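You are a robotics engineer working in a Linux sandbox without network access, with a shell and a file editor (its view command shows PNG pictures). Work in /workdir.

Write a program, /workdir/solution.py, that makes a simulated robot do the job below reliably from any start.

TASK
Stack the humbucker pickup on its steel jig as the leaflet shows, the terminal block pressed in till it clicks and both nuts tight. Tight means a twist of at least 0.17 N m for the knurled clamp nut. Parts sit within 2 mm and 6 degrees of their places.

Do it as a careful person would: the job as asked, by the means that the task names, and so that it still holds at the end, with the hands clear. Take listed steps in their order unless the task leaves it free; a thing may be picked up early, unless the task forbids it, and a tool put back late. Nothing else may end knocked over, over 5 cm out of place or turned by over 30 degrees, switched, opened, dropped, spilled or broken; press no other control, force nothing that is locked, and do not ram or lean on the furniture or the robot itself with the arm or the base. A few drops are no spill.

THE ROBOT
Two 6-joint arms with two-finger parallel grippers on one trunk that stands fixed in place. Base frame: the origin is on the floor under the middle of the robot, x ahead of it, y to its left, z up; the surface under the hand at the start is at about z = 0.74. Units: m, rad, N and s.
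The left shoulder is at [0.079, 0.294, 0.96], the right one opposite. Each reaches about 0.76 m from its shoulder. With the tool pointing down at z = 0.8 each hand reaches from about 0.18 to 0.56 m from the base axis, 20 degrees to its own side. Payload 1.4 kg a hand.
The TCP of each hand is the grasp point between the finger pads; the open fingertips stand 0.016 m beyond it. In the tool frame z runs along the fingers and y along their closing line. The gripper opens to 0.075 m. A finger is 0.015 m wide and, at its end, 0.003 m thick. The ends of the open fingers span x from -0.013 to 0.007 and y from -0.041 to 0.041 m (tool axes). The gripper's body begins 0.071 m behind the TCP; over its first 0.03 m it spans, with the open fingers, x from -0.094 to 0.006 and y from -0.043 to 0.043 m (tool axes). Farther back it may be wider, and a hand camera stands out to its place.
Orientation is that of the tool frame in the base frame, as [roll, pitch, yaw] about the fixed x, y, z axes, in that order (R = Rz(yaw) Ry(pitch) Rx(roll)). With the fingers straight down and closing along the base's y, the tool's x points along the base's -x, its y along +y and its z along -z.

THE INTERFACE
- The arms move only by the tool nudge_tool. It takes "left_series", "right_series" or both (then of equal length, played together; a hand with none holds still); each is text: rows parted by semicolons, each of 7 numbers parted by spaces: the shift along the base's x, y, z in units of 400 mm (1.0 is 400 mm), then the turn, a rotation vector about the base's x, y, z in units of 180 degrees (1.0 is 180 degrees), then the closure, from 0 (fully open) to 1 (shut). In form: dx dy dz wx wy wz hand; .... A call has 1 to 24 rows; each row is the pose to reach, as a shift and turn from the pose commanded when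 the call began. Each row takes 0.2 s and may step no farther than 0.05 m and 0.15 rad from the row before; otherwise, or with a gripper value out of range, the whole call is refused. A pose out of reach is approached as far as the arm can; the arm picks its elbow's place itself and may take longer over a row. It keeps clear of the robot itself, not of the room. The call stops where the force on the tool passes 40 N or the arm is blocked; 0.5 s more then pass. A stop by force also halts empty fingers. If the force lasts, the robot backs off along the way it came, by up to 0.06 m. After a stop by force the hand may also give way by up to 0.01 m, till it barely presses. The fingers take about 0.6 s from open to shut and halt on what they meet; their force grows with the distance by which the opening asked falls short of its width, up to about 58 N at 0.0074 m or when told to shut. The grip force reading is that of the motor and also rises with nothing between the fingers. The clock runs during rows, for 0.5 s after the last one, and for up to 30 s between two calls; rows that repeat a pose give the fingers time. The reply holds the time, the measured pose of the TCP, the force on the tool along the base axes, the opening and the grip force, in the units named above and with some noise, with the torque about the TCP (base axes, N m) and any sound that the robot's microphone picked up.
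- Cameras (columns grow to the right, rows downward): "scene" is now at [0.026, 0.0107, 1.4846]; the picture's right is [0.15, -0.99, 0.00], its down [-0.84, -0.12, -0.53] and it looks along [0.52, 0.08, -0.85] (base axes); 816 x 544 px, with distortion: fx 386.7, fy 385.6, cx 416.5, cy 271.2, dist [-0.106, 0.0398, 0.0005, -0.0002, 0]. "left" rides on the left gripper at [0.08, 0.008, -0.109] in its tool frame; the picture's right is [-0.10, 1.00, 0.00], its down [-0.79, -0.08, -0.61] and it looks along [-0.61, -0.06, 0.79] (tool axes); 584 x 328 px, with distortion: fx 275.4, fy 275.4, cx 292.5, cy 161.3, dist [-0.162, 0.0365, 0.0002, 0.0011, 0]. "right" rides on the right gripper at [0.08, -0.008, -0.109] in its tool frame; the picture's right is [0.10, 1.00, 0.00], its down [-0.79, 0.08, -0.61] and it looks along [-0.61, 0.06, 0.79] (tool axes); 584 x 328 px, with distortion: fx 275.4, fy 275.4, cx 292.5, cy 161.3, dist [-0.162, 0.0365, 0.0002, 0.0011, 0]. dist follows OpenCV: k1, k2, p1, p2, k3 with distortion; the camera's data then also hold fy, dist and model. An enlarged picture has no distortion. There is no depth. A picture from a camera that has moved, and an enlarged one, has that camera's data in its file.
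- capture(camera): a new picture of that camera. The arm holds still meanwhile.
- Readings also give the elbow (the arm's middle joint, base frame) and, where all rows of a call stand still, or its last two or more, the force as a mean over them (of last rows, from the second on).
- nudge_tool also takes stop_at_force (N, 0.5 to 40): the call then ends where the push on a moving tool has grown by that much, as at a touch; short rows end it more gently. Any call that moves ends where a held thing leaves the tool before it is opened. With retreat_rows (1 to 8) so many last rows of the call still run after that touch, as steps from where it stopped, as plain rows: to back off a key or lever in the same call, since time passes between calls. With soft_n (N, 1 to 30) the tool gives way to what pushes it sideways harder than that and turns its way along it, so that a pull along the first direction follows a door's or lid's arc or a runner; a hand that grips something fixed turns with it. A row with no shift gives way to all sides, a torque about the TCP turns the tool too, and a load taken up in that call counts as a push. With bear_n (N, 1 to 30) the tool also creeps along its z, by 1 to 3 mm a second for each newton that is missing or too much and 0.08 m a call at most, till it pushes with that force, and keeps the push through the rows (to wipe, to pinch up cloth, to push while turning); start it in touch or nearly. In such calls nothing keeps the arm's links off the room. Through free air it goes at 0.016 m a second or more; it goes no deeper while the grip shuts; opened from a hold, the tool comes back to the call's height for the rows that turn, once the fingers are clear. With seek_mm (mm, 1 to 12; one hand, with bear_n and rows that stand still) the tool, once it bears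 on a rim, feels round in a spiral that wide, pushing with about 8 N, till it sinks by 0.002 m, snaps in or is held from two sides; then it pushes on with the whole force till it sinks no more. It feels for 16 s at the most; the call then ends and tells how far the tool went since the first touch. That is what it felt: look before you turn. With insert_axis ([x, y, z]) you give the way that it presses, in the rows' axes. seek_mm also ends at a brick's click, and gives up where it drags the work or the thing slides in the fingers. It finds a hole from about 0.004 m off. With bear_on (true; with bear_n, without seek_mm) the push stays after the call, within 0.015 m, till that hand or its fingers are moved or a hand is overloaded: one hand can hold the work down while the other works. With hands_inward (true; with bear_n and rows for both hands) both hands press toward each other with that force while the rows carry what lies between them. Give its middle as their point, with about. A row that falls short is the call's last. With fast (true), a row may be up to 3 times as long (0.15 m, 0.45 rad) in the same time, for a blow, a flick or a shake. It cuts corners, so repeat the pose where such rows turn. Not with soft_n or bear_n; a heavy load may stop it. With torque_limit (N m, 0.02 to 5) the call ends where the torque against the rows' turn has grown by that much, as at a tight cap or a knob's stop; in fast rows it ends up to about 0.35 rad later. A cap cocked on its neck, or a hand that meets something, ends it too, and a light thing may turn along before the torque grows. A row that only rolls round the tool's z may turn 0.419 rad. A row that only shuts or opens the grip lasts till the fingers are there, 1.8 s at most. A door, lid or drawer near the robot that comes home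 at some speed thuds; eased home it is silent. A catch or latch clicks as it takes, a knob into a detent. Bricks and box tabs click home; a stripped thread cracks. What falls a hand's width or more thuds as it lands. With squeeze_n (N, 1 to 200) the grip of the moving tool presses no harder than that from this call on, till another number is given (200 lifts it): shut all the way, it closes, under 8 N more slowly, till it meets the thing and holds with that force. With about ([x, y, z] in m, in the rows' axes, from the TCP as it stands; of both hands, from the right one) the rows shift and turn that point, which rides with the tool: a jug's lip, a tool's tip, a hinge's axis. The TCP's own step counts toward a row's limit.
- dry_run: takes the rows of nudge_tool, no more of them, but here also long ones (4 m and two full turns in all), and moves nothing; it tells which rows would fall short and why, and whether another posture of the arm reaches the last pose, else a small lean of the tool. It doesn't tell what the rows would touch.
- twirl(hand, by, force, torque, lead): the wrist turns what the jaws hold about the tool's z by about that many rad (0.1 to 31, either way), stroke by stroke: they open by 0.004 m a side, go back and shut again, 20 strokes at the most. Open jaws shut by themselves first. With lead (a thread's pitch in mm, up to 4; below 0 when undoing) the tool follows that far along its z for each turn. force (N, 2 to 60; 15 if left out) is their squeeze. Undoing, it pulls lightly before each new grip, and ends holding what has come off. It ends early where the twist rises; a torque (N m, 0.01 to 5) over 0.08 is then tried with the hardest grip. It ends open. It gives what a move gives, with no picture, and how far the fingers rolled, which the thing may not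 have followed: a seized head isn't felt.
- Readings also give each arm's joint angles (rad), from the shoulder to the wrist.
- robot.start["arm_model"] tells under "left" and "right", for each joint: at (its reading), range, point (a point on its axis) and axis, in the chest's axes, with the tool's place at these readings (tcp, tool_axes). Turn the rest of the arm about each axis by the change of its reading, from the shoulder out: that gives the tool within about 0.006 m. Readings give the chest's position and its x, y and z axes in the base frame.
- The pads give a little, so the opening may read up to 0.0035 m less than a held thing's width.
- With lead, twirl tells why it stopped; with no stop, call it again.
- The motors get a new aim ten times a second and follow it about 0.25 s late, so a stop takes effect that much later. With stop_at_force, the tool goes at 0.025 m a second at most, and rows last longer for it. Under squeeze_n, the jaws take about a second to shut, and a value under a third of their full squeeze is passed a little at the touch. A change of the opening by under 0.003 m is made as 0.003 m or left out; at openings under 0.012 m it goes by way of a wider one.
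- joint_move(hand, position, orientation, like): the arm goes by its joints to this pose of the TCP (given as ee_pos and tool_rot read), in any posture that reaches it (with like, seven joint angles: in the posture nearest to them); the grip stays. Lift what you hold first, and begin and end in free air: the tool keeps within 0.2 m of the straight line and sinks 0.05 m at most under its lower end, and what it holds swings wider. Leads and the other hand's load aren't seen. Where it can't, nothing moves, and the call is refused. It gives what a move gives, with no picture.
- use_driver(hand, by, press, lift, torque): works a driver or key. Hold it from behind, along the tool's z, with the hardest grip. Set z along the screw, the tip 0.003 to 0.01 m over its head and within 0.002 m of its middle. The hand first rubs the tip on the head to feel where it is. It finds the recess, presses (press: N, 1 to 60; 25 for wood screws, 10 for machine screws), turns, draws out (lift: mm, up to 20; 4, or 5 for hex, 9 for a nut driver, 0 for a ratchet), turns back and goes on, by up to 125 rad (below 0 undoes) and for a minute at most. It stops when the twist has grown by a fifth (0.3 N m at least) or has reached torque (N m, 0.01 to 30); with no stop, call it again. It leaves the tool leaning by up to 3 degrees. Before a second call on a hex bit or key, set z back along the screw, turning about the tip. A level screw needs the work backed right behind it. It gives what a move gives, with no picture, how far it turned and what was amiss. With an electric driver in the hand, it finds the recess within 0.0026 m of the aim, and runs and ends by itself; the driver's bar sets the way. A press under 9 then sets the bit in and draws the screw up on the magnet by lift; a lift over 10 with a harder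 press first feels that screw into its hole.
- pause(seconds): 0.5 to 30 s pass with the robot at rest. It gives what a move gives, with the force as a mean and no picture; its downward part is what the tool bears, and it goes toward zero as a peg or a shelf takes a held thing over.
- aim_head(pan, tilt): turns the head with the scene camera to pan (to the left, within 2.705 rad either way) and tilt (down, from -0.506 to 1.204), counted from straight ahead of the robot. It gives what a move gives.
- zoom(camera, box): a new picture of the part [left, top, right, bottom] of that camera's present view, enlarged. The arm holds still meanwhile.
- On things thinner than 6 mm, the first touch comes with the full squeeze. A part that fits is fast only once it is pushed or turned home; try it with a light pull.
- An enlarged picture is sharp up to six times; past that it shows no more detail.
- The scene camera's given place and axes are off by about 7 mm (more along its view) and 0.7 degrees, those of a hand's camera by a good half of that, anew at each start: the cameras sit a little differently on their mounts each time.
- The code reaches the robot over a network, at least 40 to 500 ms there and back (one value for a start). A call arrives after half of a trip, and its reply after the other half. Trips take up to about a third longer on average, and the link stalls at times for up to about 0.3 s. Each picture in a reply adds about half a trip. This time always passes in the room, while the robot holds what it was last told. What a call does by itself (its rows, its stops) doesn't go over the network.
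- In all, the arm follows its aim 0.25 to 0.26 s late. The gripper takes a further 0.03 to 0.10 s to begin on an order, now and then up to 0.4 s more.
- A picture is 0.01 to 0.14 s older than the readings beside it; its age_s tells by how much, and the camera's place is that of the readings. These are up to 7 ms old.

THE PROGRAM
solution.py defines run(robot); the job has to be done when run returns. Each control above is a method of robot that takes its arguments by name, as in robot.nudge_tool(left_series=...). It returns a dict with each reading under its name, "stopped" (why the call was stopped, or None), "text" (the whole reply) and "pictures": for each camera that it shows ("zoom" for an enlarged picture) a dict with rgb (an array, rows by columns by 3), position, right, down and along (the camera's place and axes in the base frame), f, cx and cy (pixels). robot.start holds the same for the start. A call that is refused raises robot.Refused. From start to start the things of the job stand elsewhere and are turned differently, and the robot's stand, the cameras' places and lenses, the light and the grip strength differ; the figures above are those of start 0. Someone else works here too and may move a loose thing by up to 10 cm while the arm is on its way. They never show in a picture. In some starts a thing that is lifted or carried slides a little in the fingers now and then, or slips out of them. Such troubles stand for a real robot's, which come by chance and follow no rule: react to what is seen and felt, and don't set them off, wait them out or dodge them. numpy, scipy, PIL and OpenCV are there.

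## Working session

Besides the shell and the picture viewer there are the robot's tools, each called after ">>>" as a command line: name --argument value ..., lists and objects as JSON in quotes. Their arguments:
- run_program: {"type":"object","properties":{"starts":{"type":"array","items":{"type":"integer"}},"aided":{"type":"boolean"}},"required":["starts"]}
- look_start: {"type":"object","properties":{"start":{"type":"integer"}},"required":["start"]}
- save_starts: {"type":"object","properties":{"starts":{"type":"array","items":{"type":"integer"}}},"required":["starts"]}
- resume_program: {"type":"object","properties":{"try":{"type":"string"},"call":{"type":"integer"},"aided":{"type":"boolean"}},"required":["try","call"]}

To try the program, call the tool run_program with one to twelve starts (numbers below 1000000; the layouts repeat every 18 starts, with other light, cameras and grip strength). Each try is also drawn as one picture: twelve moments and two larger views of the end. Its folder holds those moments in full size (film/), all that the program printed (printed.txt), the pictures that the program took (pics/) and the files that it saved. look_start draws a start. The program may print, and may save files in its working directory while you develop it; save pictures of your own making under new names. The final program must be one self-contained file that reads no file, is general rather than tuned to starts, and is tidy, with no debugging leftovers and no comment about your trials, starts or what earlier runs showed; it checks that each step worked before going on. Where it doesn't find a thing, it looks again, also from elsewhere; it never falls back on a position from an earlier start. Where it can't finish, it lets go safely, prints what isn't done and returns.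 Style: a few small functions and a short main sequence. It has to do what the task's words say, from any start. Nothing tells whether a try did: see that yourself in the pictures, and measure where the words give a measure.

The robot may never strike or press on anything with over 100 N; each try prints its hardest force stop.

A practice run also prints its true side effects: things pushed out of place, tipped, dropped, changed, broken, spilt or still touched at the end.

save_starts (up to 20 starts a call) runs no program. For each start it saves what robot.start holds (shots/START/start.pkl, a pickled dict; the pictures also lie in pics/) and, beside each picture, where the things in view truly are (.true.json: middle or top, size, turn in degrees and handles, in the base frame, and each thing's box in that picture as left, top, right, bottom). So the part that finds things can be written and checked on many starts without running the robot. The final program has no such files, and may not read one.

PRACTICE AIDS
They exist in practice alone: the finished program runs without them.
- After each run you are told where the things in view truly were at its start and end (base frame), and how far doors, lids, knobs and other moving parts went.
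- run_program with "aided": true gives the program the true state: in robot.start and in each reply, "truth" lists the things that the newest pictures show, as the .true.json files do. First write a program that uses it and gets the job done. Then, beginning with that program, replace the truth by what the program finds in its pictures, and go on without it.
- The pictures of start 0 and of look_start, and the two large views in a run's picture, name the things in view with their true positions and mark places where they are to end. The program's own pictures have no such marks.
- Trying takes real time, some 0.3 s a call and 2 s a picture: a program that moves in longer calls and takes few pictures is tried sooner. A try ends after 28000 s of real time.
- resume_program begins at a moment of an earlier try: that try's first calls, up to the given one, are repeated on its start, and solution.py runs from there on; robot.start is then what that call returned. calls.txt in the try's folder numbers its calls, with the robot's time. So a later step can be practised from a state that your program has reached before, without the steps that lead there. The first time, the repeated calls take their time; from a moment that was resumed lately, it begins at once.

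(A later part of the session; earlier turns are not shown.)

```bash
cd /workdir/dev; cat p5_plan.py p9_job.py
```

```text
# ---------------------------------------------------------------- choosing grips

PAD = 10 * Z                        # the point between the pads that goes to a part's grip point
ROOMS = np.array([1, 3, 6, 10, 16])  # by how much the height maps are widened
RELAY = 5                           # the cost of putting a part by and taking it anew
HALF_TURN = [np.eye(4), pose(turn=np.pi * Z)]
ROUND = [pose(turn=a * DEG * Z) for a in range(0, 360, 10)]


def both_ways_up(turns, height):
    return turns + [T @ about(height / 2 * Z, np.pi * X) for T in turns]


def grips(width, axis, points, step=5):
    """Tool poses all round a closing axis, in the part's frame, each with its width and its cost."""
    across = np.cross(axis, X if axis[1] else Y)
    return [(pose(point, a * DEG * axis) @ frame((0, 0, 0), np.cross(way * axis, across), way * axis, across) @ pose(-PAD),
             width, cost) for *point, cost in points for way in TWO for a in np.arange(0, 360, step)]


class Handling:
    """For a kind: its grips, the turns that leave it the same, the ways it may be put by, how much higher it may be taken,
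    how far it may drop into its place, how high over that place it meets its guide, how far it sinks as that takes it,
    and how far it may be stirred on the guide's rim without slipping off."""

    def __init__(self, grips, equal, rests, rise, drop, rim, sink=2.3, stir=5.5):
        self.grips, self.widths, self.costs = (np.array(column) for column in zip(*grips))
        self.equal, self.rests, self.rise, self.drop = np.array(equal), turned(rests, 45), rise, drop
        self.rim, self.sink, self.stir = rim, sink, stir


def turned(ways, step):
    return [pose(turn=yaw * DEG * Z) @ pose(turn=np.array(lie) * DEG) for lie, span in ways for yaw in range(0, span, step)]


ALONG = (-30, -15, 0, 15, 30)
HANDLING = {
    "plate": Handling(grips(58, Y, [(x, 0, 3.5, 0) for x in (-33, 33)]), HALF_TURN[:1], [(FLAT, 360)], 4.6, 8, 36),
    "block": Handling(grips(18, X, [(0, 0, 9, 0)]) + grips(10, Y, [(0, 0, 10, 0.5)]) + grips(18.6, Z, [(0, 0, 4.5, 4)], 10)
                      + sum([grips(22.3, unit(X + way * 0.7 * Z), [(0, 0, 6.9, 8)], 10) for way in TWO], []),
                      HALF_TURN, [(SIDE, 360)], 7.5, 1, 4.8, 1.2, 4.5),
    "coil": Handling(grips(24, Y, [(x, 0, 16, abs(x) / 15) for x in ALONG]) + grips(16, Z, [(0, 6, 8, 0)]),
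                     both_ways_up(HALF_TURN, 16), [(FLAT, 180)], 2, 10.7, 13),
    "pole": Handling(grips(9.4, Y, [(0, 0, 17, 0)]), both_ways_up(ROUND, 23), [(FLAT, 1), (SIDE, 180)], 7.5, 10, 16),
    "cover": Handling(grips(58, Y, [(x, 0, 12, abs(x) / 15) for x in ALONG]), HALF_TURN, [(FLAT, 180)], 4, 5, 33),
    "sleeve": Handling(grips(14, Y, [(0, 0, 14, 0)]), both_ways_up(ROUND, 20), [(FLAT, 1), (SIDE, 180)], 5.5, 10, 30, 3.5),
    "nut": Handling(grips(24.8, Y, [(0, 0, 9, 0)], 2.5), ROUND, [(FLAT, 1)], 3, 0, 5, 4.6, 4.5),
}


def hand_points():
    """Points on the outside of the hand: place, side, whether the finger's opening moves it, and the room it needs."""
    rows = []
    for z in (16.5, 12, 7, *range(0, -53, -7), -53):
        far, thick = -9.5 - 1.24 * (16 - z), np.interp(z, [-66, -10, 16], [28, 7.2, 2.8])
        across = [(0, 0), (0, 1), (thick, 1)] + [(thick / 2, 1)] * (z < -20)
        rows += [(x, side * y, z, side, opens, z < 0) for side in TWO for x in (far, 6) for y, opens in across]
    rows += [(x, y, z, 0, 0, 2) for x, z in ((-94, -58), (-94, -75), (6, -71)) for y in np.linspace(-45, 45, 7)]
    rows += [(x, y, -71, 0, 0, 2) for x in (-70, -45, -20) for y in (-45, 45)]
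    rows += [(x, y, z, 0, 0, 2) for x, z in ((72, -99), (92, -108), (104, -126), (20, -166)) for y in (-22, -7, 7, 22)]
    rows += [(-100, y, z, 0, 0, 3) for y in (-45, -15, 15, 45) for z in (-100, -166)]
    return np.array(rows, float)


class Ground:
    """Height maps of the table with these bodies on it, in steps of 1 mm."""
    corner, hand = np.array([100, -600]), hand_points()

    def __init__(self, bodies):
        heights = np.full((1400, 800), TABLE, np.float32)
        for body in bodies:
            for corners, planes in zip(body.shape.solids, body.shape.planes):
                corners, planes = (apply(body.T, corners)[:, :2] - self.corner).round().astype(np.int32), planes @ inv(body.T)
                low = (corners := corners.clip(0, [799, 1399]).astype(np.int32)).min(0)
                patch = cv2.fillConvexPoly(np.zeros(np.ptp(corners, axis=0)[::-1] + 1, np.uint8), cv2.convexHull(corners - low), 1)
                x, y = (np.argwhere(patch)[:, ::-1] + low).T
                roofs = planes[planes[:, 2] > 0.5]
                tops = -(np.column_stack([x, y]) + self.corner) @ (roofs[:, :2] / roofs[:, 2:3]).T - roofs[:, 3] / roofs[:, 2]
                heights[y, x] = np.maximum(heights[y, x], tops.min(1))
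            for corners, _ in body.shape.rims if body.kind == "tray" else ():
                cv2.fillConvexPoly(heights, (apply(body.T, corners)[:, :2] - self.corner).round().astype(np.int32), MAT)
        self.maps = np.stack([cv2.dilate(heights, cv2.getStructuringElement(cv2.MORPH_ELLIPSE, (2 * r + 1,) * 2)) for r in ROOMS])

    def height(self, points, room=0):
        x, y = np.moveaxis((points[..., :2] - self.corner + 0.5).astype(int), -1, 0)
        return self.maps[room, y.clip(0, 1399), x.clip(0, 799)]

    def rise(self, T, width, gap, more=0):
        """How far the hand at these poses has to rise to be clear, its fingers a gap away from the part."""
        side, opens, room = self.hand[:, 3], self.hand[:, 4], self.hand[:, 5].astype(int)
        out = side * (np.asarray(width)[..., None] / 2 + opens * gap)
        points = self.hand[:, :3] @ T[..., :3, :3].swapaxes(-1, -2) + T[..., None, :3, 3] + out[..., None] * T[..., None, :3, 1]
        return (self.height(points, room + more) + ROOMS[room] - points[..., 2]).max(-1)


for name, way in HANDLING.items():      # a grip costs more the more of the part reaches out of the camera's view
    way.costs = way.costs + [(apply(inv(grip), SHAPES[name].corners) @ [1, 0, 0.16] - 58).max().clip(0) / 8 for grip in way.grips]


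def tool_costs(arm, ground, T, width, may_rise):
    """How awkward it is for an arm to come down to each of these tool poses; infinite where it can't."""
    cost = np.full(T.shape[:-2], np.inf)
    ok = T[..., 2, 2] < -0.4
    margin = np.minimum(arm.margin(T[ok]), arm.margin(pose(30 * Z) @ T[ok]))
    ok[ok], margin = margin > 0.004, margin[margin > 0.004]
    T, width = T[ok], np.broadcast_to(width, ok.shape)[ok]
    rise = ground.rise(T, width, 3).clip(0)
    cramped = (ground.rise(T, width, 6, 1) - rise).clip(0, 12)
    tilt = np.hypot(np.arctan2(-T[:, 2, 0], -T[:, 2, 2]) - 5 * DEG, 2 * np.arcsin(T[:, 2, 1]))
    failed = sum((T[:, :3, :3] * failure[:3, :3]).sum((1, 2)) > 1 + 2 * np.cos(12 * DEG) for failure in arm.failures)
    cost[ok] = np.where(rise <= may_rise, (tilt / 0.45) ** 2 + 0.15 / margin + 0.2 * rise + 0.2 * cramped + 2 * failed, np.inf)
    return cost


def grip_costs(arms, ground, kind, T, may_rise, skew=0):
    """For each arm and grip, the cost of holding a part at pose T, and the tool's pose. A skewed grip turns the part as it shuts."""
    handling = HANDLING[kind]
    tools = (T @ handling.equal)[:, None] @ handling.grips
    pads = (tools @ pose(PAD))[..., :3, 3]
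    tools = pose(turn=skew * Z) @ tools
    tools[..., :3, 3] += pads - apply(pose(turn=skew * Z), pads)
    widths = skewed(handling.widths, skew)
    costs = np.array([tool_costs(arm, ground, tools, widths, may_rise) for arm in arms]) + np.where(widths < OPEN - 5, 0, np.inf)
    return costs.min(1) + handling.costs / 2, tools[costs.argmin(1), np.arange(len(widths))]


def grazing(tools):
    """The cost of tool poses from which the hand's camera looks nearly level, and so tells distances badly."""
    return 20 * (0.77 + tools[..., 2, 2]).clip(0)


def skewed(width, skew):
    return width / np.cos(skew) + 20 * np.tan(abs(skew))


def rests(board, ground, kind, turns, most=4):
    """Clear poses on the table in front of the board, a few for each turn."""
    spots = [apply(board.T, (along, -out, TABLE - MAT)) for along in range(-330, 331, 55) for out in (175, 215)]
    spots.sort(key=lambda spot: abs(spot[1] - board.T[1, 3] / 2))
    poses = []
    for body in (Body(kind, turn) for turn in turns):
        points = apply(body.T, body.shape.points[::4]) - body.middle
        clear = [spot for spot in spots if ground.height(spot + points, -1).max() < TABLE + 1]
        poses += [pose(spot - [*body.middle[:2], body.corners[:, 2].min()]) @ body.T for spot in clear[:2 * most:2] + clear[3:2 * most:4]]
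    return poses


def on_its_side(part):
    return part.kind == "coil" and abs(part.T[2, 2]) < 0.6


def plan(arms, world, part, goal):
    """The cheapest way of a part to its goal: cost, part, and the first move's arm, tool pose, grip, skew and rest (None: the goal)."""
    ground, handling = Ground(without(world, part)), HANDLING[part.kind]
    give, tools = grip_costs(arms, ground, part.kind, goal, handling.drop)
    give += 3 * grazing(tools)
    take, tools = grip_costs(arms, ground, part.kind, part.T, handling.rise)
    moves = [(take + grazing(tools) + give + [[0.7 * arm.parked] for arm in arms], tools, 0, None)]
    if moves[0][0].min() > 2 * RELAY:
        poses = rests(world[0], ground, part.kind, turned([(TIPPED, 360)], 45) if on_its_side(part) else handling.rests)
        holds = np.array([grip_costs(arms, ground, part.kind, T, 1 if T[2, 2] > 0.9 else handling.rise)[0] for T in poses]).reshape(len(poses), *give.shape)
        onward = np.zeros(len(poses)) if on_its_side(part) else (holds + give).min((1, 2), initial=np.inf)
        onward = np.minimum(onward, [((hold + holds).min((1, 2)) + onward).min() + RELAY for hold in holds])
        for skew in np.array([0, -20, 20, -35, 35, -50, 50]) * DEG if part.kind != "block" else [0]:
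            costs, tools = grip_costs(arms, ground, part.kind, part.T, handling.rise, skew)
            costs += grazing(tools) + RELAY + 14 * abs(skew)
            moves += [(costs + hold + later, tools, skew, T) for hold, later, T in zip(holds, onward, poses)]
    costs, tools, skew, rest = min(moves, key=lambda move: move[0].min())
    arm, grip = np.unravel_index(costs.argmin(), costs.shape)
    return costs.min(), part, arms[arm], tools[arm, grip], grip, skew, rest


# ---------------------------------------------------------------- the job

class Bench:
    """The robot and what it knows of the table: what is fixed, the jig with its stack, and the loose parts."""

    def __init__(self, robot):
        self.robot, self.camera = robot, Camera(robot, "scene")
        self.arms = [Arm(robot, side) for side in ("left", "right")]
        self.fixed, self.stack, self.loose = [], [], []
        self.view, self.empty = None, []    # the last overview, and the spots at which it only seems to show a part
        self.taken, self.released, self.slack, self.troubles = None, None, False, 0
        robot.aim_head(pan=0.1, tilt=0.98)
        self.eye = camera_pose(robot.capture(camera="scene")["pictures"]["scene"])

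    @property
    def world(self):
        return self.fixed + self.stack + self.loose

    def goal(self, step):
        _, _, guide, at = STEPS[step]
        return self.stack[guide].T @ pose(at)

    def survey(self):
        """Finds everything anew, as the head sees it with the arms out of the way."""
        for arm in self.arms:
            arm.park()
        self.view = None
        whole = self.camera.zoom(self.eye, [[x, y, MAT] for x in (300, 750) for y in (-450, 700)])
        if not len(patch := largest(green(whole.rgb), 3)):
            raise Trouble("the board is not to be seen")
        corners = whole.on_level(patch, MAT)
        view = Overview(self.camera, self.eye, (corners.min(0) + corners.max(0)) / 2 - 15 * X)
        if not (board := find_board(view)):
            raise Trouble("the board is not to be seen")
        self.fixed, self.loose = board + find_leaflet(view, board[0]), []
        for body in self.fixed:
            view.explain(body, [])
        self.find_stack(view)
        self.find_loose(view)

    def find_stack(self, view):
        """Finds the jig with what is stacked on it; a bare jig is taken so that the plate's tab comes to the front."""
        if self.stack[1:]:
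            share = seek(view, self.stack, self.fixed, 25)
            say(f"stack {share:.2f}", 1)   #D
            for body in self.stack:
                view.explain(body, near(self.world, body))
        elif found := find(view, self.fixed, "jig", 1):
            self.stack = [max((found[0].at(found[0].T @ turn) for turn in HALF_TURN), key=lambda jig: jig.T[0, 1])]
        else:
            raise Trouble("the jig is not to be seen")

    def find_loose(self, view):
        """Finds the parts that are still to be stacked and aren't known; where the hand has missed one, there is none."""
        lacking = Counter(step[:2] for step in STEPS[len(self.stack):]) - Counter((part.kind, part.colour) for part in self.loose)
        for kind in LOOKS:
            if count := sum(n for (of, _), n in lacking.items() if of == kind):
                self.loose += find(view, self.world, kind, count, [spot for of, spot in self.empty if of == kind])
        self.view = view
        say("survey " + " ".join(f"{b.kind[:2]}{b.colour[:1]}{getattr(b, 'score', 0):.2f}" for b in self.loose), 1); keep(view, self.world)   #D

    def look_round(self, arm):
        """Looks with a hand's camera for the parts that the head doesn't see, also on the stack."""
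        middle = self.stack[0].middle + np.sign(arm.base[1]) * 100 * Y
        self.turn_to(arm)
        arm.asked = OPEN
        arm.travel(outlook(arm, middle, 220))
        wide_look(arm, middle, self.world, 300)
        self.view = None
        view = Overview(arm.camera, arm.tool @ arm.mount, middle)
        for body in self.world + arm.own():
            view.explain(body, near(self.world, body), ("plate", "coil", "cover") if body in self.stack else ())
        self.find_loose(view)

    def get_bearings(self, arm):
        """Lets an arm find out where its camera and its hand truly are."""
        way = unit((self.fixed[0].middle - arm.base) * [1, 1, 0])
        spot = (arm.base + 360 * way) * [1, 1, 0] + 880 * Z
        self.turn_to(arm)
        arm.travel(pose(spot, np.arctan2(way[1], way[0]) * Z) @ pose(turn=175 * DEG * Y))
        arm.calibrate()
        view = wide_look(arm, spot + 110 * way - 130 * Z, self.world, 300)
        arm.camera.white = white_of(view.rgb)
        for body in self.fixed[1:4] + self.stack + self.loose:
            if view.shows(view.project(body.corners)).all() or hinge(body, self.fixed) is not None:
                refit(view, [body], near(self.world, body) + arm.own(), 1, 0)
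        shot(view, self.world + arm.own(), "bearings"); say(f"bearings {arm.side} {view.share:.2f} {f6(arm.error)} jig up {f1(self.stack[0].T[:3, 2] / DEG)}")   #D

    def turn_to(self, arm):
        for other in without(self.arms, arm):
            other.park()

    def verify(self, part):
        """Has a close look at a doubtful part; if it isn't there, the next best in the last overview takes its turn."""
        arm = min(self.arms, key=lambda arm: norm(arm.base - part.middle))
        self.turn_to(arm)
        if not examine(arm, part, without(self.world, part)):
            self.empty.append((part.kind, part.middle))
            self.loose.remove(part)
            self.find_loose(self.view)

    def wanted(self):
        """The loose parts that would do for the next step; one that is stuck over its place goes first."""
        step, lookers = len(self.stack), list(self.arms)
        for _ in range(8):
            parts = [part for part in self.loose if (part.kind, part.colour) == STEPS[step][:2]]
            if sure := [part for part in parts if part.score > (0.99 if self.troubles > 1 else 0.3 if is_long(part) else 0.48)]:
                return [part for part in sure if norm((part.T - self.goal(step))[:2, 3]) < 3] or sure
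            if parts:
                self.verify(parts[0])
            elif lookers:
                self.look_round(lookers.pop())
        self.empty = []
        raise Trouble("it is not to be seen")

    def place(self):
        """Brings a part for the next step to its place, by way of the table where the first grip can't take it there."""
        step = len(self.stack)
        for _ in range(6):
            if self.released and self.seated(*self.released):
                return
            plans = [plan(self.arms, self.world, part, self.goal(step)) for part in self.wanted()]
            cost, self.taken, arm, T, grip, skew, rest = min(plans, key=lambda move: move[0])
            say(f"{step} {self.taken.kind} {self.taken.colour} at {f1(self.taken.middle)} {arm.side} cost {cost:.0f} tilt {np.arctan2(-T[2, 0], -T[2, 2]) / DEG:.0f} skew {skew / DEG:.0f} rest {rest is not None and f1(rest[:3, 3])}", step in (3, 13))   #D
            if np.isinf(cost):
                raise Trouble("there is no way to take it to its place")
            self.turn_to(arm)
            pick(arm, self.world, self.taken, T, grip, skew)
            self.released = None
            if rest is None:
                self.fit_in(arm, self.taken, step)
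            else:
                self.taken.T = put_by(arm, without(self.world, self.taken), rest)
                if leans(self.taken):
                    self.survey()
        raise Trouble("it doesn't get to its place")

    def fit_in(self, arm, part, step):
        """Puts the held part in its place."""
        others, arm.heard = without(self.world, part), ""
        approach(arm, others, self.stack, self.stack[STEPS[step][2]], STEPS[step][3])
        try:
            engage(arm, others, self.goal(step), press_home if part.kind == "block" else lower)
        except Trouble:
            if arm.opening > 2 and not (part.kind == "block" and clicked(arm)):     # else it may have slipped into its place
                raise
        self.released = arm, part
        let_go(arm, Ground(others))

    def seated(self, arm, part):
        """Looks whether the part that an arm has let go sits in its place; if so, it now belongs to the stack."""
        part.T, part.score = self.goal(len(self.stack)), 1
        self.loose = [other for other in self.loose if other.kind != part.kind or norm(other.middle - part.middle) > 12]
        self.turn_to(arm)
        height = height_of(arm, part, self.world, self.stack)
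        if clicked(arm) if part.kind == "block" else height is not None and height < SEATED + min(self.troubles, 1.5):
            self.stack, self.released = self.stack + [part], None
            return True
        if height is None:
            self.released = None
            raise Trouble("it is not to be seen in its place")
        part.T = part.T @ pose(height * Z)
        self.loose.append(part)
        return False

    def screw_down(self):
        """Tightens the nut that has just been put on, with the arm that turns it best."""
        nut, goal = self.stack[-1], self.goal(len(self.stack) - 1) @ pose(-THREAD * Z)
        others = without(self.world, nut)
        ground = Ground(others)
        arm = max(self.arms, key=lambda arm: len(stroke(arm, ground, goal)) - arm.parked)
        self.turn_to(arm)
        if self.troubles:
            nut.T = goal
            if (height := height_of(arm, nut, others, self.stack[:-1])) is None:
                self.stack, self.slack = self.stack[:-1], False
                raise Trouble("the nut has come off")
            nut.T = goal @ pose(height * Z)
        tighten(arm, nut, goal, others)

    def advance(self):
        """Does the next step of the leaflet, at first and after any trouble with a new look at everything."""
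        if self.troubles or not self.stack:
            self.free_hands()
            self.survey()
        for arm in self.arms:
            if not arm.errors:
                self.get_bearings(arm)
        if not self.slack:
            self.place()
            self.slack = self.stack[-1].kind == "nut"
        if self.slack:
            self.screw_down()
            self.slack = False

    def put_aside(self, arm, ground):
        """Puts down what an arm holds: at a proper rest, else where it came from, else in whatever way it is held."""
        handling, kind = HANDLING[arm.held.kind], arm.held.kind
        as_held = [pose(turn=yaw * Z) @ pose(turn=170 * DEG * Y) @ pose(turn=turn_of(arm.held.T)) for yaw in (-0.6, 0, 0.6)]
        for poses in (rests(self.fixed[0], ground, kind, handling.rests), [self.taken.T], rests(self.fixed[0], ground, kind, as_held)):
            costs = [tool_costs(arm, ground, T @ handling.equal @ inv(arm.held.T), arm.width, handling.drop + 6).min() for T in poses]
            if min(costs, default=np.inf) < np.inf:
                return put_by(arm, without(self.world, self.taken), poses[np.argmin(costs)], False)
        raise Trouble("there is no room to put it down")

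    def free_hands(self):
        """Puts down whatever is still held, and draws the hands off."""
        ground = Ground(without(self.world, self.taken))
        for arm in sorted(self.arms, key=lambda arm: arm.parked):
            if arm.held and arm.opening > 2 and not self.released:
                self.put_aside(arm, ground)
            elif arm.asked < OPEN and not arm.parked:
                let_go(arm, ground)
            arm.park()

    def insist(self, work, tries):
        """Does a piece of work, trying again after any trouble; returns the last trouble if it never got done."""
        for self.troubles in range(tries):
            try:
                checkpoint(self)   #D
                work()
            except (Trouble, self.robot.Refused, ValueError, IndexError, cv2.error) as trouble:
                say(f"TROUBLE {len(self.stack)}: {trouble}", 1); note_trouble(trouble)   #D
                last = trouble
                for arm in self.arms:
                    arm.failures += [arm.tool] * (not arm.parked)
                if COUNT[0] > 13: break   #D
            else:
                for arm in self.arms:
                    arm.failures = []
                return None
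        return last


def run(robot):
    robot = Tap(robot)   #D
    bench = Bench(robot)
    for step in range(1, len(STEPS)):
        if trouble := bench.insist(bench.advance, 9):
            left = ", ".join(f"{colour} {kind}".strip() for kind, colour, *_ in STEPS[step:])
            print(f"Not done, as {trouble}: {left}.")
            break
    else:
        print("Done: the pickup is stacked, the terminal block has clicked and both nuts are tight.")
    if trouble := bench.insist(bench.free_hands, 3):
        print(f"The hands are not clear, as {trouble}.")
    save()   #D
```

```bash
cd /workdir/dev; cat p7_hand.py p8_nut.py
```

```text
# ---------------------------------------------------------------- taking, putting down and fitting parts

SEATED = 2.6                        # a part that is seen higher over its place than this is stuck


def is_long(part):
    return bool(part.shape.radius > 30)


def upward(T):
    """The way up that stays between the fingers, for each mm of height."""
    way = Z - T[2, 1] * T[:3, 1]
    return way / way[2]


def wide_look(arm, point, scene, reach=75):
    """A picture round a point that shows enough of the scene to tell where the hand is."""
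    distances = sorted(body.shape.distance(apply(inv(body.T), point)) for body in scene if body.kind != "board")
    view = arm.look(around(point, max(reach, distances[2] + 45)), scene)
    if view.share < 0.45:
        shot(view, scene + arm.own(), "lost")   #D
        raise Trouble("the hand's camera doesn't show what it should")
    return view


def outlook(arm, point, distance, aside=0):
    """A pose so far from a point that shows it to the hand's camera, as steeply as the arm's reach allows."""
    yaw = np.arctan2(*(point - arm.base)[1::-1]) + aside
    poses = [pose(point, yaw * Z) @ pose(turn=(180 - tilt) * DEG * Y) @ pose(-distance * Z) for tilt in range(0, 56, 5)]
    return arm.above(poses[np.argmax(arm.margin(np.array(poses)).clip(None, 0.15))])


def attitude(views, part, others):
    """How well a part meets two views at best, whichever way it lies, and its pose then."""
    def fitted(body, shift, lift):
        lean = 0.1 if leans(body) else 2e-4
        return body.at(fit(views, [body], others, pose(body.middle), [shift, shift, lift, lean, lean, 0.15], 2 * shift)[0] @ body.T)

    def score(body):
        shares = [fit([view], [body], others, pose(body.middle), [0.5] * 3 + [0.01] * 3, 1.5)[1] for view in views]
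        return np.mean(shares) * all(tint(view, body, others) > 0.06 for view in views) - 0.04 * leans(body)

    ground, turns = Ground(others), turned([*LOOKS[part.kind][1], ((68, 0, 0), 360)], 30)
    bodies = [fitted(part.at(pose(part.middle) @ turn @ pose(-part.shape.middle)), 4, 4) for turn in turns]
    bodies = [part] + [settle(body, body.middle + 1000 * Z, ground) for body in bodies]
    bodies += [body for body in askew(part.kind, others) if norm(body.middle - part.middle) < 15]
    bodies += [part.at(part.T @ pose(way * PITCH * X)) for way in TWO if part.kind == "coil"]
    bodies = [fitted(fitted(body, 2, 0.3), 0.7, 0.3) for body in bodies]
    global FITS; FITS = [(score(body), body.T) for body in bodies]   #D
    return max(((score(body), body.T) for body in bodies), key=lambda found: found[0])


def examine(arm, part, others):
    """Looks at a part from two sides to find how it lies; tells whether it is there at all."""
    views, arm.asked = [], OPEN
    for aside in (0.6, -0.6):
        arm.travel(outlook(arm, part.middle, 38 + part.shape.radius, aside))
        wide_look(arm, part.middle, others, 62 + part.shape.radius)
        views.append(arm.view(around(part.middle, 20 + part.shape.radius)))
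    share, T = attitude(views, part, others)
    say(f" examine {part.kind} {part.score:.2f} {f1(part.middle)} up {f1(part.T[:3, 2])}: {share:.2f} {f1(part.at(T).middle)} up {f1(T[:3, 2])}", 1)   #D
    shot(views[-1], others + [part.at(T)], "examine")   #D
    if share > 0.48:
        part.T, part.score = T, 1
    return share > 0.48


def sight(view, point):
    """A frame at a point, its z along the line of sight."""
    along = unit(point - view.eye)
    right = unit(np.cross(view.T[:3, 1], along))
    return frame(point, right, np.cross(along, right), along)


def align(arm, view, bodies, others, point, depth=0.01):
    """Sets right, across the line of sight to a point, where the hand is; tells how well the bodies meet the picture."""
    spread = [1.5, 1.5, depth] + [depth / 100] * 3
    near_by, farther = (fit([view], bodies, others, sight(view, point), spread, search) for search in (1.5, 4.5))
    motion, share = farther if farther[1] > near_by[1] + 0.05 else near_by
    arm.correct(view, motion)
    return share


def widest_gap(ground, T, width):
    rise = ground.rise(T, width, 3).clip(0)
    return max(gap for gap in (3, 5, 7) if ground.rise(T, width, gap) <= rise + 0.5)


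def touch_down(arm, ground, T, width, gap):
    """Lets the fingertips down on the ground, which tells their height better than a picture does."""
    arm.play(arm.shaken(arm.pressing(T, 3), 6))
    sunk, ray = ground.rise(arm.tool, width, gap) - 1.5, unit(apply(arm.tool, PAD) - (arm.tool @ arm.mount)[:3, 3])
    say(f" touched {sunk:.1f}")   #D
    if abs(sunk) < 5.5:
        arm.error = arm.error + np.r_[ray * ray[2] * sunk / (ray[2] ** 2 + 0.1), 0, 0, 0]
    arm.play([arm.aim_for(arm.tool)])


def pick(arm, world, part, T, grip, skew):
    """Takes a part with the tool at about pose T, after a good look at it."""
    handling, others = HANDLING[part.kind], without(world, part)
    ground, width, on_part = Ground(others), skewed(handling.widths[grip], skew), inv(part.T) @ T
    up, rise, gap = upward(T), ground.rise(T, width, 3) - 1, widest_gap(ground, T, width)
    hover = max(part.top[2] + 18 - apply(T, PAD)[2], rise + 15)
    arm.asked = min(OPEN, width + 2 * gap)
    arm.travel(pose(hover * up) @ T)
    view = wide_look(arm, part.middle, others, part.shape.radius + 45)
    room = np.clip(min(body.shape.distance(apply(inv(body.T), part.middle)) for body in others) - 10, 0, 14)
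    seek(view, [part], others + arm.own(), 6 + room)
    for attempt in range(6):
        was = part.T   #D
        share = refit(view, [part], others + arm.own(), 1, 0)
        goal = pose(max(rise, 0) * up) @ part.T @ on_part
        miss = offset(goal, arm.tool)
        shot(view, world + arm.own(), "pick"); say(f" pick {getattr(view, 'share', 0):.2f} {share:.2f} tint {tint(view, part, others + arm.own()):.2f} {part.kind == 'pole' and round(tint(view, part, others + arm.own(), ['brass']), 2) or ''} part {f6(offset(was, part.T))} err {f6(arm.error)} miss {f6(miss)}")   #D
        if share < 0.35 or tint(view, part, others + arm.own()) < 0.06:
            raise Trouble("it is not where it was")
        if attempt and abs(miss[:3] @ goal[:3, 1]) < gap - 1 and norm(miss[:3] - miss[:3] @ goal[:3, 1] * goal[:3, 1]) < 1.5 + attempt / 2:
            break
        high = miss[2] > 4
        arm.go(goal, glide(arm.aim, arm.aim_for(pose(hover * up) @ goal), 15) if high else [], 8)
        if high and rise > -2:
            touch_down(arm, ground, goal, width, gap)
        view = arm.view(around(part.middle, part.shape.radius + 25))
        align(arm, view, [part], others + arm.own(), part.middle)
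    else:
        raise Trouble("the fingers don't get round it")
    pad, across = apply(inv(arm.tool) @ part.T @ on_part, PAD), pose(turn=-skew * Z)[:3, :3] @ goal[:3, 1] @ arm.tool[:3, :3]
    squared = pose(-pad[1] * Y) @ about(pad, Rotation.align_vectors([Y], [across])[0].as_rotvec())
    held, arm.width = part.at(squared @ inv(arm.tool) @ part.T), handling.widths[grip]
    arm.grip(0, squeeze_n=200)
    say(f" closed {arm.opening:.1f} of {arm.width} force {arm.reply[arm.side + '_grasp_force']} moved {f6(offset(goal, arm.tool))}")   #D
    check_grip(arm)
    arm.held = held
    arm.play(glide(arm.aim, pose(hover * up) @ arm.aim, 10))
    check_grip(arm)


def check_grip(arm):
    if not -4.5 < arm.opening - arm.width < 2:
        raise Trouble("it is not in the grip as it should be")


def check_hold(arm, view, others):
    """Measures how the part sits between the fingers, where it may have slid down or swung."""
    check_grip(arm)
    *hand, held = arm.own()
    pad, across = apply(arm.tool, PAD), arm.tool[:3, 1]
    up = unit(upward(arm.tool))
    pivot, best = frame(pad, np.cross(across, up), across, up), (0, np.eye(4))
    swings = (0, -5, 5, -10, 10, -16, 16, -24, 24) if is_long(held) else (0, -12, 12, -25, 25)
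    for swing, down, spread in [(0, 0, 1)] + [(swing * DEG, down, 3) for down in (0, 5) for swing in swings]:
        motion = pose(-down * up) @ about(pad, swing * across)
        for search in (1 + spread, 0):
            step, share = fit([view], [held.at(motion @ held.T)], hand + others, pivot,
                              np.r_[0.3, 0.3, 1, 0.005, 0.03, 0.005] * [1, 1, spread, 1, spread, 1] * (1 + is_long(held)), search)
            motion = step @ motion
        if share > best[0] + 0.05:
            best = share, motion
        if best[0] > (0.75 if is_long(held) else 0.6):
            break
    say(f"  hold {best[0]:.2f} {f6(offset(pivot, best[1] @ pivot))} tries {swing / DEG, down, spread}")   #D
    if best[0] < 0.25:
        shot(view, others + arm.own(), "badhold")   #D
        raise Trouble("it doesn't sit in the grip as it should")
    arm.held.T = inv(arm.tool) @ best[1] @ held.T


def close_look(arm, point, others, touching=False):
    """Sets right, across the line of sight, where the hand is and how it holds the part."""
    check_grip(arm)
    depth = 0.3 if is_long(arm.held) else 0.01
    view = arm.view(around(point, arm.held.shape.radius + 16))
    if (share := align(arm, view, others, arm.own(), point, depth)) < 0.3:
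        view = wide_look(arm, point, others, 100)
    *hand, held = arm.own()
    step, held_share = fit([view], [held], hand + others, sight(view, held.middle), [0.7, 0.7, depth, 0.005, 0.005, 0.02], 1.5)
    say(f"  close {share:.2f} hold {held_share:.2f} {f6(offset(held.T, step @ held.T))} err {f6(arm.error)}")   #D
    if held_share > (0.65 if is_long(held) else 0.45):
        arm.held.T = inv(arm.tool) @ step @ held.T
    elif not touching:
        check_hold(arm, view, others)
    shot(view, others + arm.own(), "close")   #D
    return view


def turn_to_suit(arm, ground, goal):
    """Takes the held part as the one among its equal turns that is handiest to bring to the goal."""
    handling = HANDLING[arm.held.kind]
    costs = tool_costs(arm, ground, goal @ handling.equal @ inv(arm.held.T), arm.width, handling.drop + 6)
    if np.isinf(costs.min()):
        raise Trouble("it can't be put there in this grip")
    arm.held.T = arm.held.T @ inv(handling.equal[costs.argmin()])


def let_go(arm, ground):
    """Opens the fingers as far as there is room and draws them off."""
    width = max(arm.width, arm.opening)
    arm.grip(width + 2 * widest_gap(ground, arm.tool, width))
    arm.held = None
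    arm.play(glide(arm.aim, arm.aim_for(pose(28 * upward(arm.tool)) @ arm.tool), 8))


def put_by(arm, others, rest, checked=True):
    """Puts the held part down at a rest; returns the pose that it got."""
    ground = Ground(others)
    turn_to_suit(arm, ground, rest)
    arm.travel(pose(20 * Z) @ rest @ inv(arm.held.T))
    if checked:
        view = wide_look(arm, rest[:3, 3], others)
        check_hold(arm, view, others)
        shot(view, others + arm.own(), "rest")   #D
    T = rest @ inv(arm.held.T)
    T = pose((ground.rise(T, arm.width, 3) - 2).clip(0) * Z) @ T
    arm.go(pose(2 * Z) @ T, mm=8)
    arm.play(arm.shaken(arm.pressing(T, 1.5), 6, 0.008))
    miss = offset(rest, arm.tool @ arm.held.T)
    say(f" rest err {f6(arm.error)} miss {f6(miss)}")   #D
    let_go(arm, ground)
    return pose(miss[:3] * [1, 1, 0]) @ rest


def stirred(arm, T, force, size):
    """Aims that come to press down at pose T, spiral out to this size and come back; wide ones also peck."""
    middle, twist = apply(T @ arm.held.T, arm.held.shape.middle), 0.004 * is_long(arm.held)
    pressed = arm.pressing(T, force), arm.pressing(T, force if size <= 3 else 0)
    late = offset(pressed[0], arm.aim)
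    return [pose(r * np.array([np.cos(1.05 * i + size), np.sin(1.05 * i + size), 0])) @ about(middle, r * twist * np.sin(1.7 * i) * Z)
            @ shifted(pressed[i % 3 == 1 and i < 15], late * max(0, 1 - (i + 1) / 7))
            for i, r in enumerate(np.r_[np.linspace(size / 3, size, 16), size / 2, 0])]


def approach(arm, others, stack, guide, at):
    """Brings the held part over its place, and has a good look at both."""
    goal = guide.T @ pose(at)
    turn_to_suit(arm, Ground(others), goal)
    arm.travel(goal @ pose((HANDLING[arm.held.kind].rim + 16) * Z) @ inv(arm.held.T))
    view = wide_look(arm, goal[:3, 3], others, 100)
    was = guide.T   #D
    share = seek(view, stack, without(others, *stack) + arm.own(), 12)
    shot(view, others + arm.own(), "wide"); say(f" wide {view.share:.2f} {share:.2f} stack {f6(offset(was, guide.T))} err {f6(arm.error)} miss {f6(offset(goal, arm.tool @ arm.held.T))}")   #D
    if share < 0.5:
        raise Trouble("the jig is not where it was")
    check_hold(arm, view, others)


def enter(arm, others, rim, attempt):
    """Sets the held part on the rim of what guides it and stirs it there; tells whether it sank in, and how high over the rim it ends."""
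    def miss():
        return offset(rim, arm.tool @ arm.held.T)

    for _ in range(4):
        arm.go(rim @ pose(5 * Z) @ inv(arm.held.T), mm=8)
        if arm.held.kind == "block":
            socket_look(arm, others, rim, 0.003)
        close_look(arm, rim[:3, 3], others)
        say(f" hover miss {f6(miss())}")   #D
        if norm(miss()[:2]) < 1.5 + attempt / 2 and norm(miss()[3:]) < 1.2 * DEG:
            break
    if norm(miss()[:2]) > 6 or norm(miss()[3:]) > 6 * DEG:
        raise Trouble("the hand doesn't get over the place")
    handling, T = HANDLING[arm.held.kind], rim @ inv(arm.held.T)
    arm.play([arm.aim_for(pose(z * Z) @ T) for z in (3.5, 2, 0.5)] + [arm.pressing(T, 1)])
    deep = -handling.sink
    for size in (3, 4, handling.stir):
        arm.play(stirred(arm, T, 3.2, size))
        if miss()[2] > -5 or norm(miss()[:2]) > 4:
            close_look(arm, rim[:3, 3], others, True)
        say(f" stir {size} miss {f6(miss())}")   #D
        sunk = miss()[2] < deep
        if norm(miss()[:2]) > (handling.stir - 0.5 if sunk else 6):
            return False, 0
        if sunk:
            break
        if arm.held.kind == "nut" and size == 3:    # it sinks so little that this is counted from where it has rested
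            deep = miss()[2] - 2.9
        T = pose(-miss()[:3] * [1, 1, 0]) @ T
    return sunk, miss()[2]


def engage(arm, others, goal, seat):
    """Brings the held part onto its posts, pins or hole and has it seated. Where it rests on the rim tells how to aim better."""
    rim = goal @ pose(HANDLING[arm.held.kind].rim * Z)
    for attempt in range(6):
        sunk, height = enter(arm, others, rim, attempt)
        if sunk and seat(arm, others, goal):
            return
        ray = unit((arm.tool @ arm.mount - rim)[:3, 3])
        rim = pose(ray * (ray[2] * height * (abs(height) < 5) / (ray[2] ** 2 + 0.25) + (-1) ** attempt * attempt * (1 - ray[2] ** 2))) @ rim
    raise Trouble("it doesn't go in")


def lower(arm, others, goal):
    """Slides the held part down its guide, as far as the fingers can follow, stirring it; tells whether it got there."""
    def height():
        return (arm.tool @ arm.held.T - goal)[2, 3]

    handling, T, size = HANDLING[arm.held.kind], goal @ inv(arm.held.T), 2
    low = (Ground(others).rise(T, arm.width, 3) - 1).clip(0, handling.drop + 5)
    T = pose((arm.tool @ arm.held.T - goal)[:3, 3] * [1, 1, 0]) @ T
    while height() > low + 1.5 and size < 7:
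        before = height()
        depth = min(before - low + 5, 12)
        arm.play(stirred(arm, pose((before - depth + 5) * goal[:3, 2]) @ T, 2.2, size))
        size = size + 1.5 if height() > before - 1.5 else 2
        say(f" lower to {low:.1f} miss {f6(offset(goal, arm.tool @ arm.held.T))}")   #D
    arm.play(arm.shaken(arm.pressing(pose(height() * goal[:3, 2]) @ T, 0.7), 6))
    astray = norm((arm.tool @ arm.held.T - goal)[:2, 3]) > 6.5
    return height() < low + min(4.5, handling.rim / 3) and not astray


def clicked(arm):
    return "snap" in arm.heard or "click" in arm.heard


def socket_look(arm, others, goal, lean=0.04):
    """How the held block is off a pose at its socket, which may have tipped with the jig; the hand's pose is counted from there."""
    stack, view = [body for body in others if body.kind in ("jig", "plate")], arm.view(around(goal[:3, 3], 75))
    best = (0.45, np.eye(4))
    for tip in (0, -1.3, 1.3):
        motion = about(goal[:3, 3], tip * lean * others[0].T[:3, 0])
        for search in (6, 0):
            step, share = fit([view], [body.at(motion @ body.T) for body in stack], arm.own(), goal, [3] * 3 + [lean] * 3, search, (9, 6, 4, 3))
            motion = step @ motion
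        if share > best[0] + 0.02:
            best = share, motion
    arm.correct(view, best[1])
    shot(view, others + arm.own(), "lean"); say(f"  lean {best[0]:.2f} {f6(offset(np.eye(4), inv(goal) @ arm.tool @ arm.held.T))}")   #D
    return offset(goal, arm.tool @ arm.held.T)


def press_home(arm, others, goal):
    """Pushes the held block down, harder and harder, keeping it straight in its socket; tells whether it clicks."""
    start, error, ahead = arm.tool, arm.error, 0
    for count, force in enumerate((7, 11, 15, 19, 23, 26, 29, 29)):
        miss, lean = np.split(socket_look(arm, others, goal), 2)
        if not count and (norm(miss[:2]) > 3.5 or miss[2] > 3.6):      # its pins are not in the socket
            break
        T = about((arm.tool @ arm.held.T)[:3, 3], -0.8 * lean / max(1, norm(lean) / (5 * DEG))) @ arm.tool
        while not arm.play([arm.pressing(T, force - less, ahead) for less in (3, 2, 1, 0, 0)]) and ahead < 10:
            ahead += 2.5        # this keeps the aim clear of the trunk
        say(f" press {force} miss {f6(offset(goal, arm.tool @ arm.held.T))} F {arm.reply[arm.side + '_contact_force']}")   #D
        if clicked(arm) or norm(offset(goal, arm.tool @ arm.held.T)[:3]) > 12:
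            break
    arm.error = error
    arm.play(glide(arm.aim, arm.pressing(start, 1), 12))
    return clicked(arm)


def find_in_place(arm, part, others, stack):
    """How far a part stands above its place, which is its pose; None if it isn't seen there."""
    view = wide_look(arm, part.middle, others + [part], 100)
    refit(view, stack + [part], without(others, *stack) + arm.own(), 1, 1)
    view = arm.view(around(part.middle, part.shape.radius + 25))
    align(arm, view, others, arm.own() + [part], part.middle)
    loose, fits = part.kind in ("sleeve", "nut"), []
    for z in np.arange(0, HANDLING[part.kind].rim + 2, 2.0 - loose):
        raised = part.at(part.T @ pose(z * Z))
        spread = ([0.7, 0.7, 0.2] if loose else [0.1, 0.1, 1.5]) + [0.01, 0.01, 0.005]
        motion, share = fit([view], [raised], others + arm.own(), pose(part.middle), spread, 1.5 * loose)
        seen = part.at(motion @ raised.T)
        fits.append((share - 0.004 * z - 0.1 * loose * norm((seen.T - raised.T)[:2, 3]), share, seen))
    _, share, seen = max(fits, key=lambda found: found[0])
    shot(view, others + [seen] + arm.own(), "placed"); say(f" placed {share:.2f} tint {tint(view, seen, others + arm.own()):.2f} off {f6(offset(part.T, seen.T))}", share < 0.6 or (seen.T - part.T)[2, 3] > 1.5)   #D
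    if share < 0.5 or tint(view, seen, others + arm.own()) < 0.12:
        return None
    height = (seen.T - part.T)[2, 3]
    if height < SEATED and is_long(part):
        refit(view, [part], others + arm.own(), 0.3, 0)
    return height


def height_of(arm, part, others, stack):
    """How far a part stands above its place, looked for from where the hand is and then from elsewhere; None if it isn't there."""
    steep = not arm.parked and unit((arm.tool @ arm.mount)[:3, 3] - part.top)[2] > 0.45
    for aside in (None if steep else 0, 0.5, -0.5):
        if aside is not None:
            arm.asked = OPEN
            arm.travel(outlook(arm, part.top, 50, aside))
        if (height := find_in_place(arm, part, others, stack)) is not None:
            return height


# ---------------------------------------------------------------- screwing the nuts on

THREAD = 5                          # how far a nut has to be screwed down from where it drops to on its post
TIGHT = 0.4                         # the twist to be read, in N m: the 0.17 that are asked for, with room for the joints' friction


def sweep(arm, ground, T, nut):
    """The tool poses that the arm can turn through from pose T round the axis of a nut's pose: backward, and forward."""
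    ways = [np.array([about(nut[:3, 3], sense * a * nut[:3, 2]) @ T for a in np.arange(0, 5.5, 0.125)]) for sense in (1, -1)]
    return [list(way[:np.argmin((arm.margin(way) > 0.06) & (ground.rise(way, 25, 7) < 3))]) for way in ways]


def stroke(arm, ground, nut):
    """The tool poses of a long forward stroke on a nut, with the wrist as nearly over it as may be."""
    yaw, strokes = np.arctan2(*(nut[:3, 3] - arm.base)[1::-1]), []
    for tilt in range(-15, 51, 5):
        T = pose(apply(nut, 10 * Z), np.cross(Z, nut[:3, 2])) @ pose(turn=yaw * Z) @ pose(turn=(180 - tilt) * DEG * Y) @ pose(-PAD)
        back, forth = sweep(arm, ground, T, nut)
        strokes.append((min(len(back), 13) + min(len(forth), 13) - abs(tilt - 15) / 5, back[12:0:-1] + forth[:13]))
    return max(strokes, key=lambda found: found[0])[1]


def get_round(arm, nut, goal, others, T):
    """Brings the open fingers round a nut, to pose T; tells how high the nut still stands over its goal."""
    for _ in range(3):
        arm.go(T, mm=8)
        view = arm.view(around(nut.middle, 40))
        align(arm, view, others + [nut], arm.own(), nut.middle)
        motion, share = fit([view], [nut], others + arm.own(), nut.T, [0.15, 0.15, 1, 0.005, 0.005, 0.005], 1)
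        shot(view, others + [nut] + arm.own(), "nut"); say(f"  nut {share:.2f} tint {tint(view, nut, others + arm.own()):.2f} {f6(offset(goal, motion @ nut.T))} err {f6(arm.error)} miss {f6(offset(T, arm.tool))}")   #D
        if share < 0.3:
            raise Trouble("the nut is not to be seen between the fingers")
        height = (motion @ nut.T - goal)[2, 3]
        nut.T = goal @ pose(height * Z)
        if norm(offset(T, arm.tool)[:3]) < 3:
            break
    return height


def wrench(arm, way):
    """Twists the held nut on in small steps; tells whether it got tight, which it also is if the hard-gripping fingers slide on it."""
    twists = []
    openings = []   #D
    for T in way:
        went = arm.play([arm.pressing(T, 2)] * 4, torque_limit=1)
        twists.append(arm.reply[arm.side + "_moment"][2])
        openings.append(arm.opening)   #D
        twist = max(np.convolve(twists, [0.5, 0.5]))
        if (tight := twist > (0.8 * TIGHT if twists[-1] < twist else TIGHT)) or not went:
            break
    say(" twist " + " ".join(f"{100 * m:.0f}/{w:.1f}" for m, w in zip(twists, openings)), 1)   #D
    arm.play([arm.aim_for(arm.tool)] * 3, torque_limit=1)
    return tight


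def tighten(arm, nut, goal, others):
    """Screws a nut down stroke by stroke, with a light grip till it is nearly seated, and twists it tight."""
    def reached():
        return int(np.argmin([norm(offset(T, arm.tool)[3:]) for T in way]))

    ground, stopped, arm.asked = Ground(others), False, 39
    if len(way := stroke(arm, ground, nut.T)) < 4:
        raise Trouble("the hand can't turn the nut where it is")
    arm.travel(pose(25 * Z) @ way[0])
    wide_look(arm, nut.middle, others, 100)
    for count in range(28):
        way = stroke(arm, ground, nut.T) or way
        height = get_round(arm, nut, goal, others, way[0])
        hard = height < 1.3 or height < SEATED and (stopped or count > 14)
        arm.grip(0, squeeze_n=48 if hard else 12)
        w = arm.opening   #D
        stopped = not arm.play([arm.pressing(T, 1.5) for T in way[1:]], torque_limit=0.15)
        say(f" stroke {count} of {len(way)} h {height:.2f} {hard} w {w:.1f} {arm.opening:.1f} at {reached()} pad {f1(apply(arm.tool, PAD) - nut.T[:3, 3])} M {arm.reply[arm.side + '_moment']} F {arm.reply[arm.side + '_contact_force']}", stopped)   #D
        tight = hard and stopped and arm.opening > 18 and wrench(arm, way[reached():])
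        arm.grip(39)
        if tight:
            return arm.play(glide(arm.aim, arm.aim_for(pose(28 * Z) @ arm.tool), 8))
        arm.play([arm.aim_for(T) for T in way[reached()::-1]])
    raise Trouble("the nut doesn't get tight")
```

```bash
cd /workdir/dev; cat t_ov.py t_kept.py dbg.py; cat lib.py | head -40; ls ../runs | tail -15; tail -30 ../runs/030_start117/said.txt | cut -c1-220
```

```text
from lib import *
def overview(run,idx):
    d=rundir(run); LOG,SEEN,STATES,KEPT=pickle.load(open(d+'/log.pkl','rb')); n,jpg,f,c,T,rows=KEPT[idx]; rgb=cv2.imdecode(jpg,1)
    class O(Overview):
        def joined(s,views,shape): s.T,s.f,s.centre=T,f,c; return rgb,np.ones(shape,bool)
    return O(None,T,np.zeros(3)),bodies_of(rows)
if __name__=='__main__':
    v,W=overview('029_start38',0)
    F=W[:4]+find_leaflet(v,W[0])
    for b in F: v.explain(b,[])

    for k in('jig','plate','cover'): F+=find(v,F,k,1)
    g=Ground(F)
    for b in v.guesses('coil',6):
        if b.middle[0]>580: print(f1(b.middle),f1(b.T[:3,2]),f1(b.T[:3,0]),[(f1(r.middle),round(v.score(r,near(F,r)),2)) for r in refine(v,b,near(F,b),g)])
    im=v.rgb.copy(); im[v.bare==0]//=2; Image.fromarray(im[:700,:1100]).save('/tmp/c.png')
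# t_kept.py RUN index x y half : crop of a kept overview round a world point
from lib import *
import sys
d=rundir(sys.argv[1]); LOG,SEEN,STATES,KEPT=pickle.load(open(d+'/log.pkl','rb')); print([k[0] for k in KEPT])
ims=[]
for idx in sys.argv[2].split(','):
    n,jpg,f,c,T,rows=KEPT[int(idx)]; v=View({'rgb':cv2.imdecode(jpg,1),'f':f,'cx':c[0],'cy':c[1]},T)
    x,y,h=map(float,sys.argv[3:6]); u,w=v.project(np.array([x,y,760])).astype(int); h=int(h/GRAIN)
    im=v.rgb.copy() if 'raw' in sys.argv else draw(v,bodies_of(rows)[4:]); crop=im[max(0,w-h):w+h,max(0,u-int(1.3*h)):u+int(1.3*h)]
    ims.append(cv2.resize(crop,(520,400),interpolation=cv2.INTER_AREA))
sheet(ims,min(len(ims),3),'/tmp/a.png')


# ---------------------------------------------------------------- development only
import pickle, os, base64, zlib, time
np.set_printoptions(suppress=True, precision=1, linewidth=220)
LOG, CALLS, SAID, STATES, KEPT, NOW = [], [0], [], {}, [], [0]
STOP, RESUME = %STOP%, %RESUME%
def f1(v): return "[" + " ".join(f"{x:.1f}" for x in v) + "]"
def f6(v): return f1(v[:3]) + f1(np.asarray(v[3:]) / DEG)
def say(text, loud=0):
    SAID.append(f"{CALLS[0]} {text}")
    if loud and (text.startswith(("TROUBLE", "Trace")) or "File " in text): print(SAID[-1] + (f" t{NOW[0]:.0f}" if text[0] != " " else ""))
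class Tap:
    def __init__(self, robot): self.robot, self.start, self.Refused = robot, robot.start, robot.Refused
    def __getattr__(self, name):
        def call(**k):
            r = getattr(self.robot, name)(**k); CALLS[0] += 1; NOW[0] = r.get("t", NOW[0])
            LOG.append((name, k, {**r, "pictures": {c: {a: b for a, b in p.items() if a != "rgb"} for c, p in r.get("pictures", {}).items()}}))
            extra = [l for l in r["text"].split("\n") if l and not l.startswith(("left_", "right_", "chest", "head", "t:")) and "joints allow" not in l]
            if r.get("stopped") or r.get("heard") or "out of reach" in r["text"]:
                say(f"  ! {r.get('stopped') or extra} {r.get('heard', '')}"[:170], 1)
            return r
        return call
SEEN = []
def rows_of(bodies): return [(b.kind, b.T.copy(), b.shape.solids if b.kind == "leaflet" else [k for k, v in FINGERS.items() if v is b.shape], b.colour) for b in bodies]
def bodies_of(rows): return [Body(k, T, Shape(s, step=20) if k == "leaflet" else FINGERS[s[0]] if s else None, c) for k, T, s, c in rows]
def shot(view, bodies, label=""): SEEN.append((CALLS[0], label, view.T.copy(), rows_of(bodies)))
def keep(view, bodies): KEPT.append((CALLS[0], cv2.imencode(".jpg", view.rgb)[1], view.f, view.centre, view.T, rows_of(bodies)))
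COUNT = [0]
def note_trouble(trouble):
    import traceback
    COUNT[0] += 1; save()
    if not isinstance(trouble, Trouble): say(traceback.format_exc()[-700:], 1)
def checkpoint(bench): say(f"checkpoint {len(bench.stack)}")
def save():
    pickle.dump((LOG, SEEN, STATES, KEPT), open("log.pkl", "wb")); open("said.txt", "w").write("\n".join(SAID) + "\n")
import glob as _g
from util import *
for _f in sorted(_g.glob('/workdir/dev/p[0-9]_*.py')): exec(compile(open(_f).read(),_f,'exec'))
np.set_printoptions(suppress=True,precision=1,linewidth=220)
def f1(v): return "[" + " ".join(f"{x:.1f}" for x in v) + "]"
def f6(v): return f1(v[:3]) + f1(np.asarray(v[3:]) / DEG)
def draw(v,bodies,others=(),k=1,im=None):
    im=cv2.resize(v.rgb,None,fx=k,fy=k,interpolation=cv2.INTER_CUBIC) if im is None else im
    if not bodies: return im
    P,uv,n=outline(v,bodies,others,most=2500); s=support(v,uv,n)
    for (u,w),q in zip(uv,s): cv2.circle(im,(int(((u+.5)*k-.5)*16),int(((w+.5)*k-.5)*16)),6,(0,255,0) if q>.3 else (255,0,255),-1,cv2.LINE_AA,4)
    return im
def calib(vs,B):
    S=[b for b in B if b.kind in('jig','plate','cover')]; piv=pose([500,S[0].T[1,3],760])
    for srch,sp in((25,[15,15,5,.01,.01,.01]),(3,[15,15,15,.02,.02,.02]),(0,[15,15,15,.02,.02,.02])):
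        M,sh=fit(vs,S,[],piv,sp,srch)
        for v in vs: v.T=inv(M)@v.T
    return sh
def rundir(r): return sorted(_g.glob(f'/workdir/runs/{r}*'),key=len)[0]
def picture(d,n,LOG):
    files=sorted([f for f in _g.glob(f'{d}/pics/*.png') if not f.split('/')[-1].startswith('000')],key=lambda f:int(f.split('/')[-1].split('_')[0]))
    k=sum(1 for l in LOG[:n] if l[0] in('zoom','capture')); return load(files[k-1])
def bodies_of(rows): return [Body(k, T, Shape(s, step=20) if k == "leaflet" else FINGERS[s[0]] if s else None, c) for k, T, s, c in rows]
def say(*a): print(a[0])
def shot(*a): pass
import os as _o; _o.system('rm -f /tmp/a.png')
029_start32
029_start38
029_start44
029_start46
029_start84
030_start108
030_start112
030_start113
030_start114
030_start115
030_start117
030_start120
030_start121
030_start122
030_start123
905 stack 0.77
905 survey 
915 survey 
928 survey 
928 TROUBLE 17: it is not to be seen
928 checkpoint 17
938 stack 0.78
938 survey 
948 survey 
961 survey 
961 TROUBLE 17: it is not to be seen
961 checkpoint 17
971 stack 0.79
971 survey 
981 survey 
994 survey 
994 TROUBLE 17: it is not to be seen
994 checkpoint 17
1004 stack 0.79
1004 survey 
1014 survey 
1027 survey 
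1027 TROUBLE 17: it is not to be seen
1027 checkpoint 17
1037 stack 0.78
1037 survey 
1047 survey 
1060 survey 
1060 TROUBLE 17: it is not to be seen
1060 checkpoint 17
```

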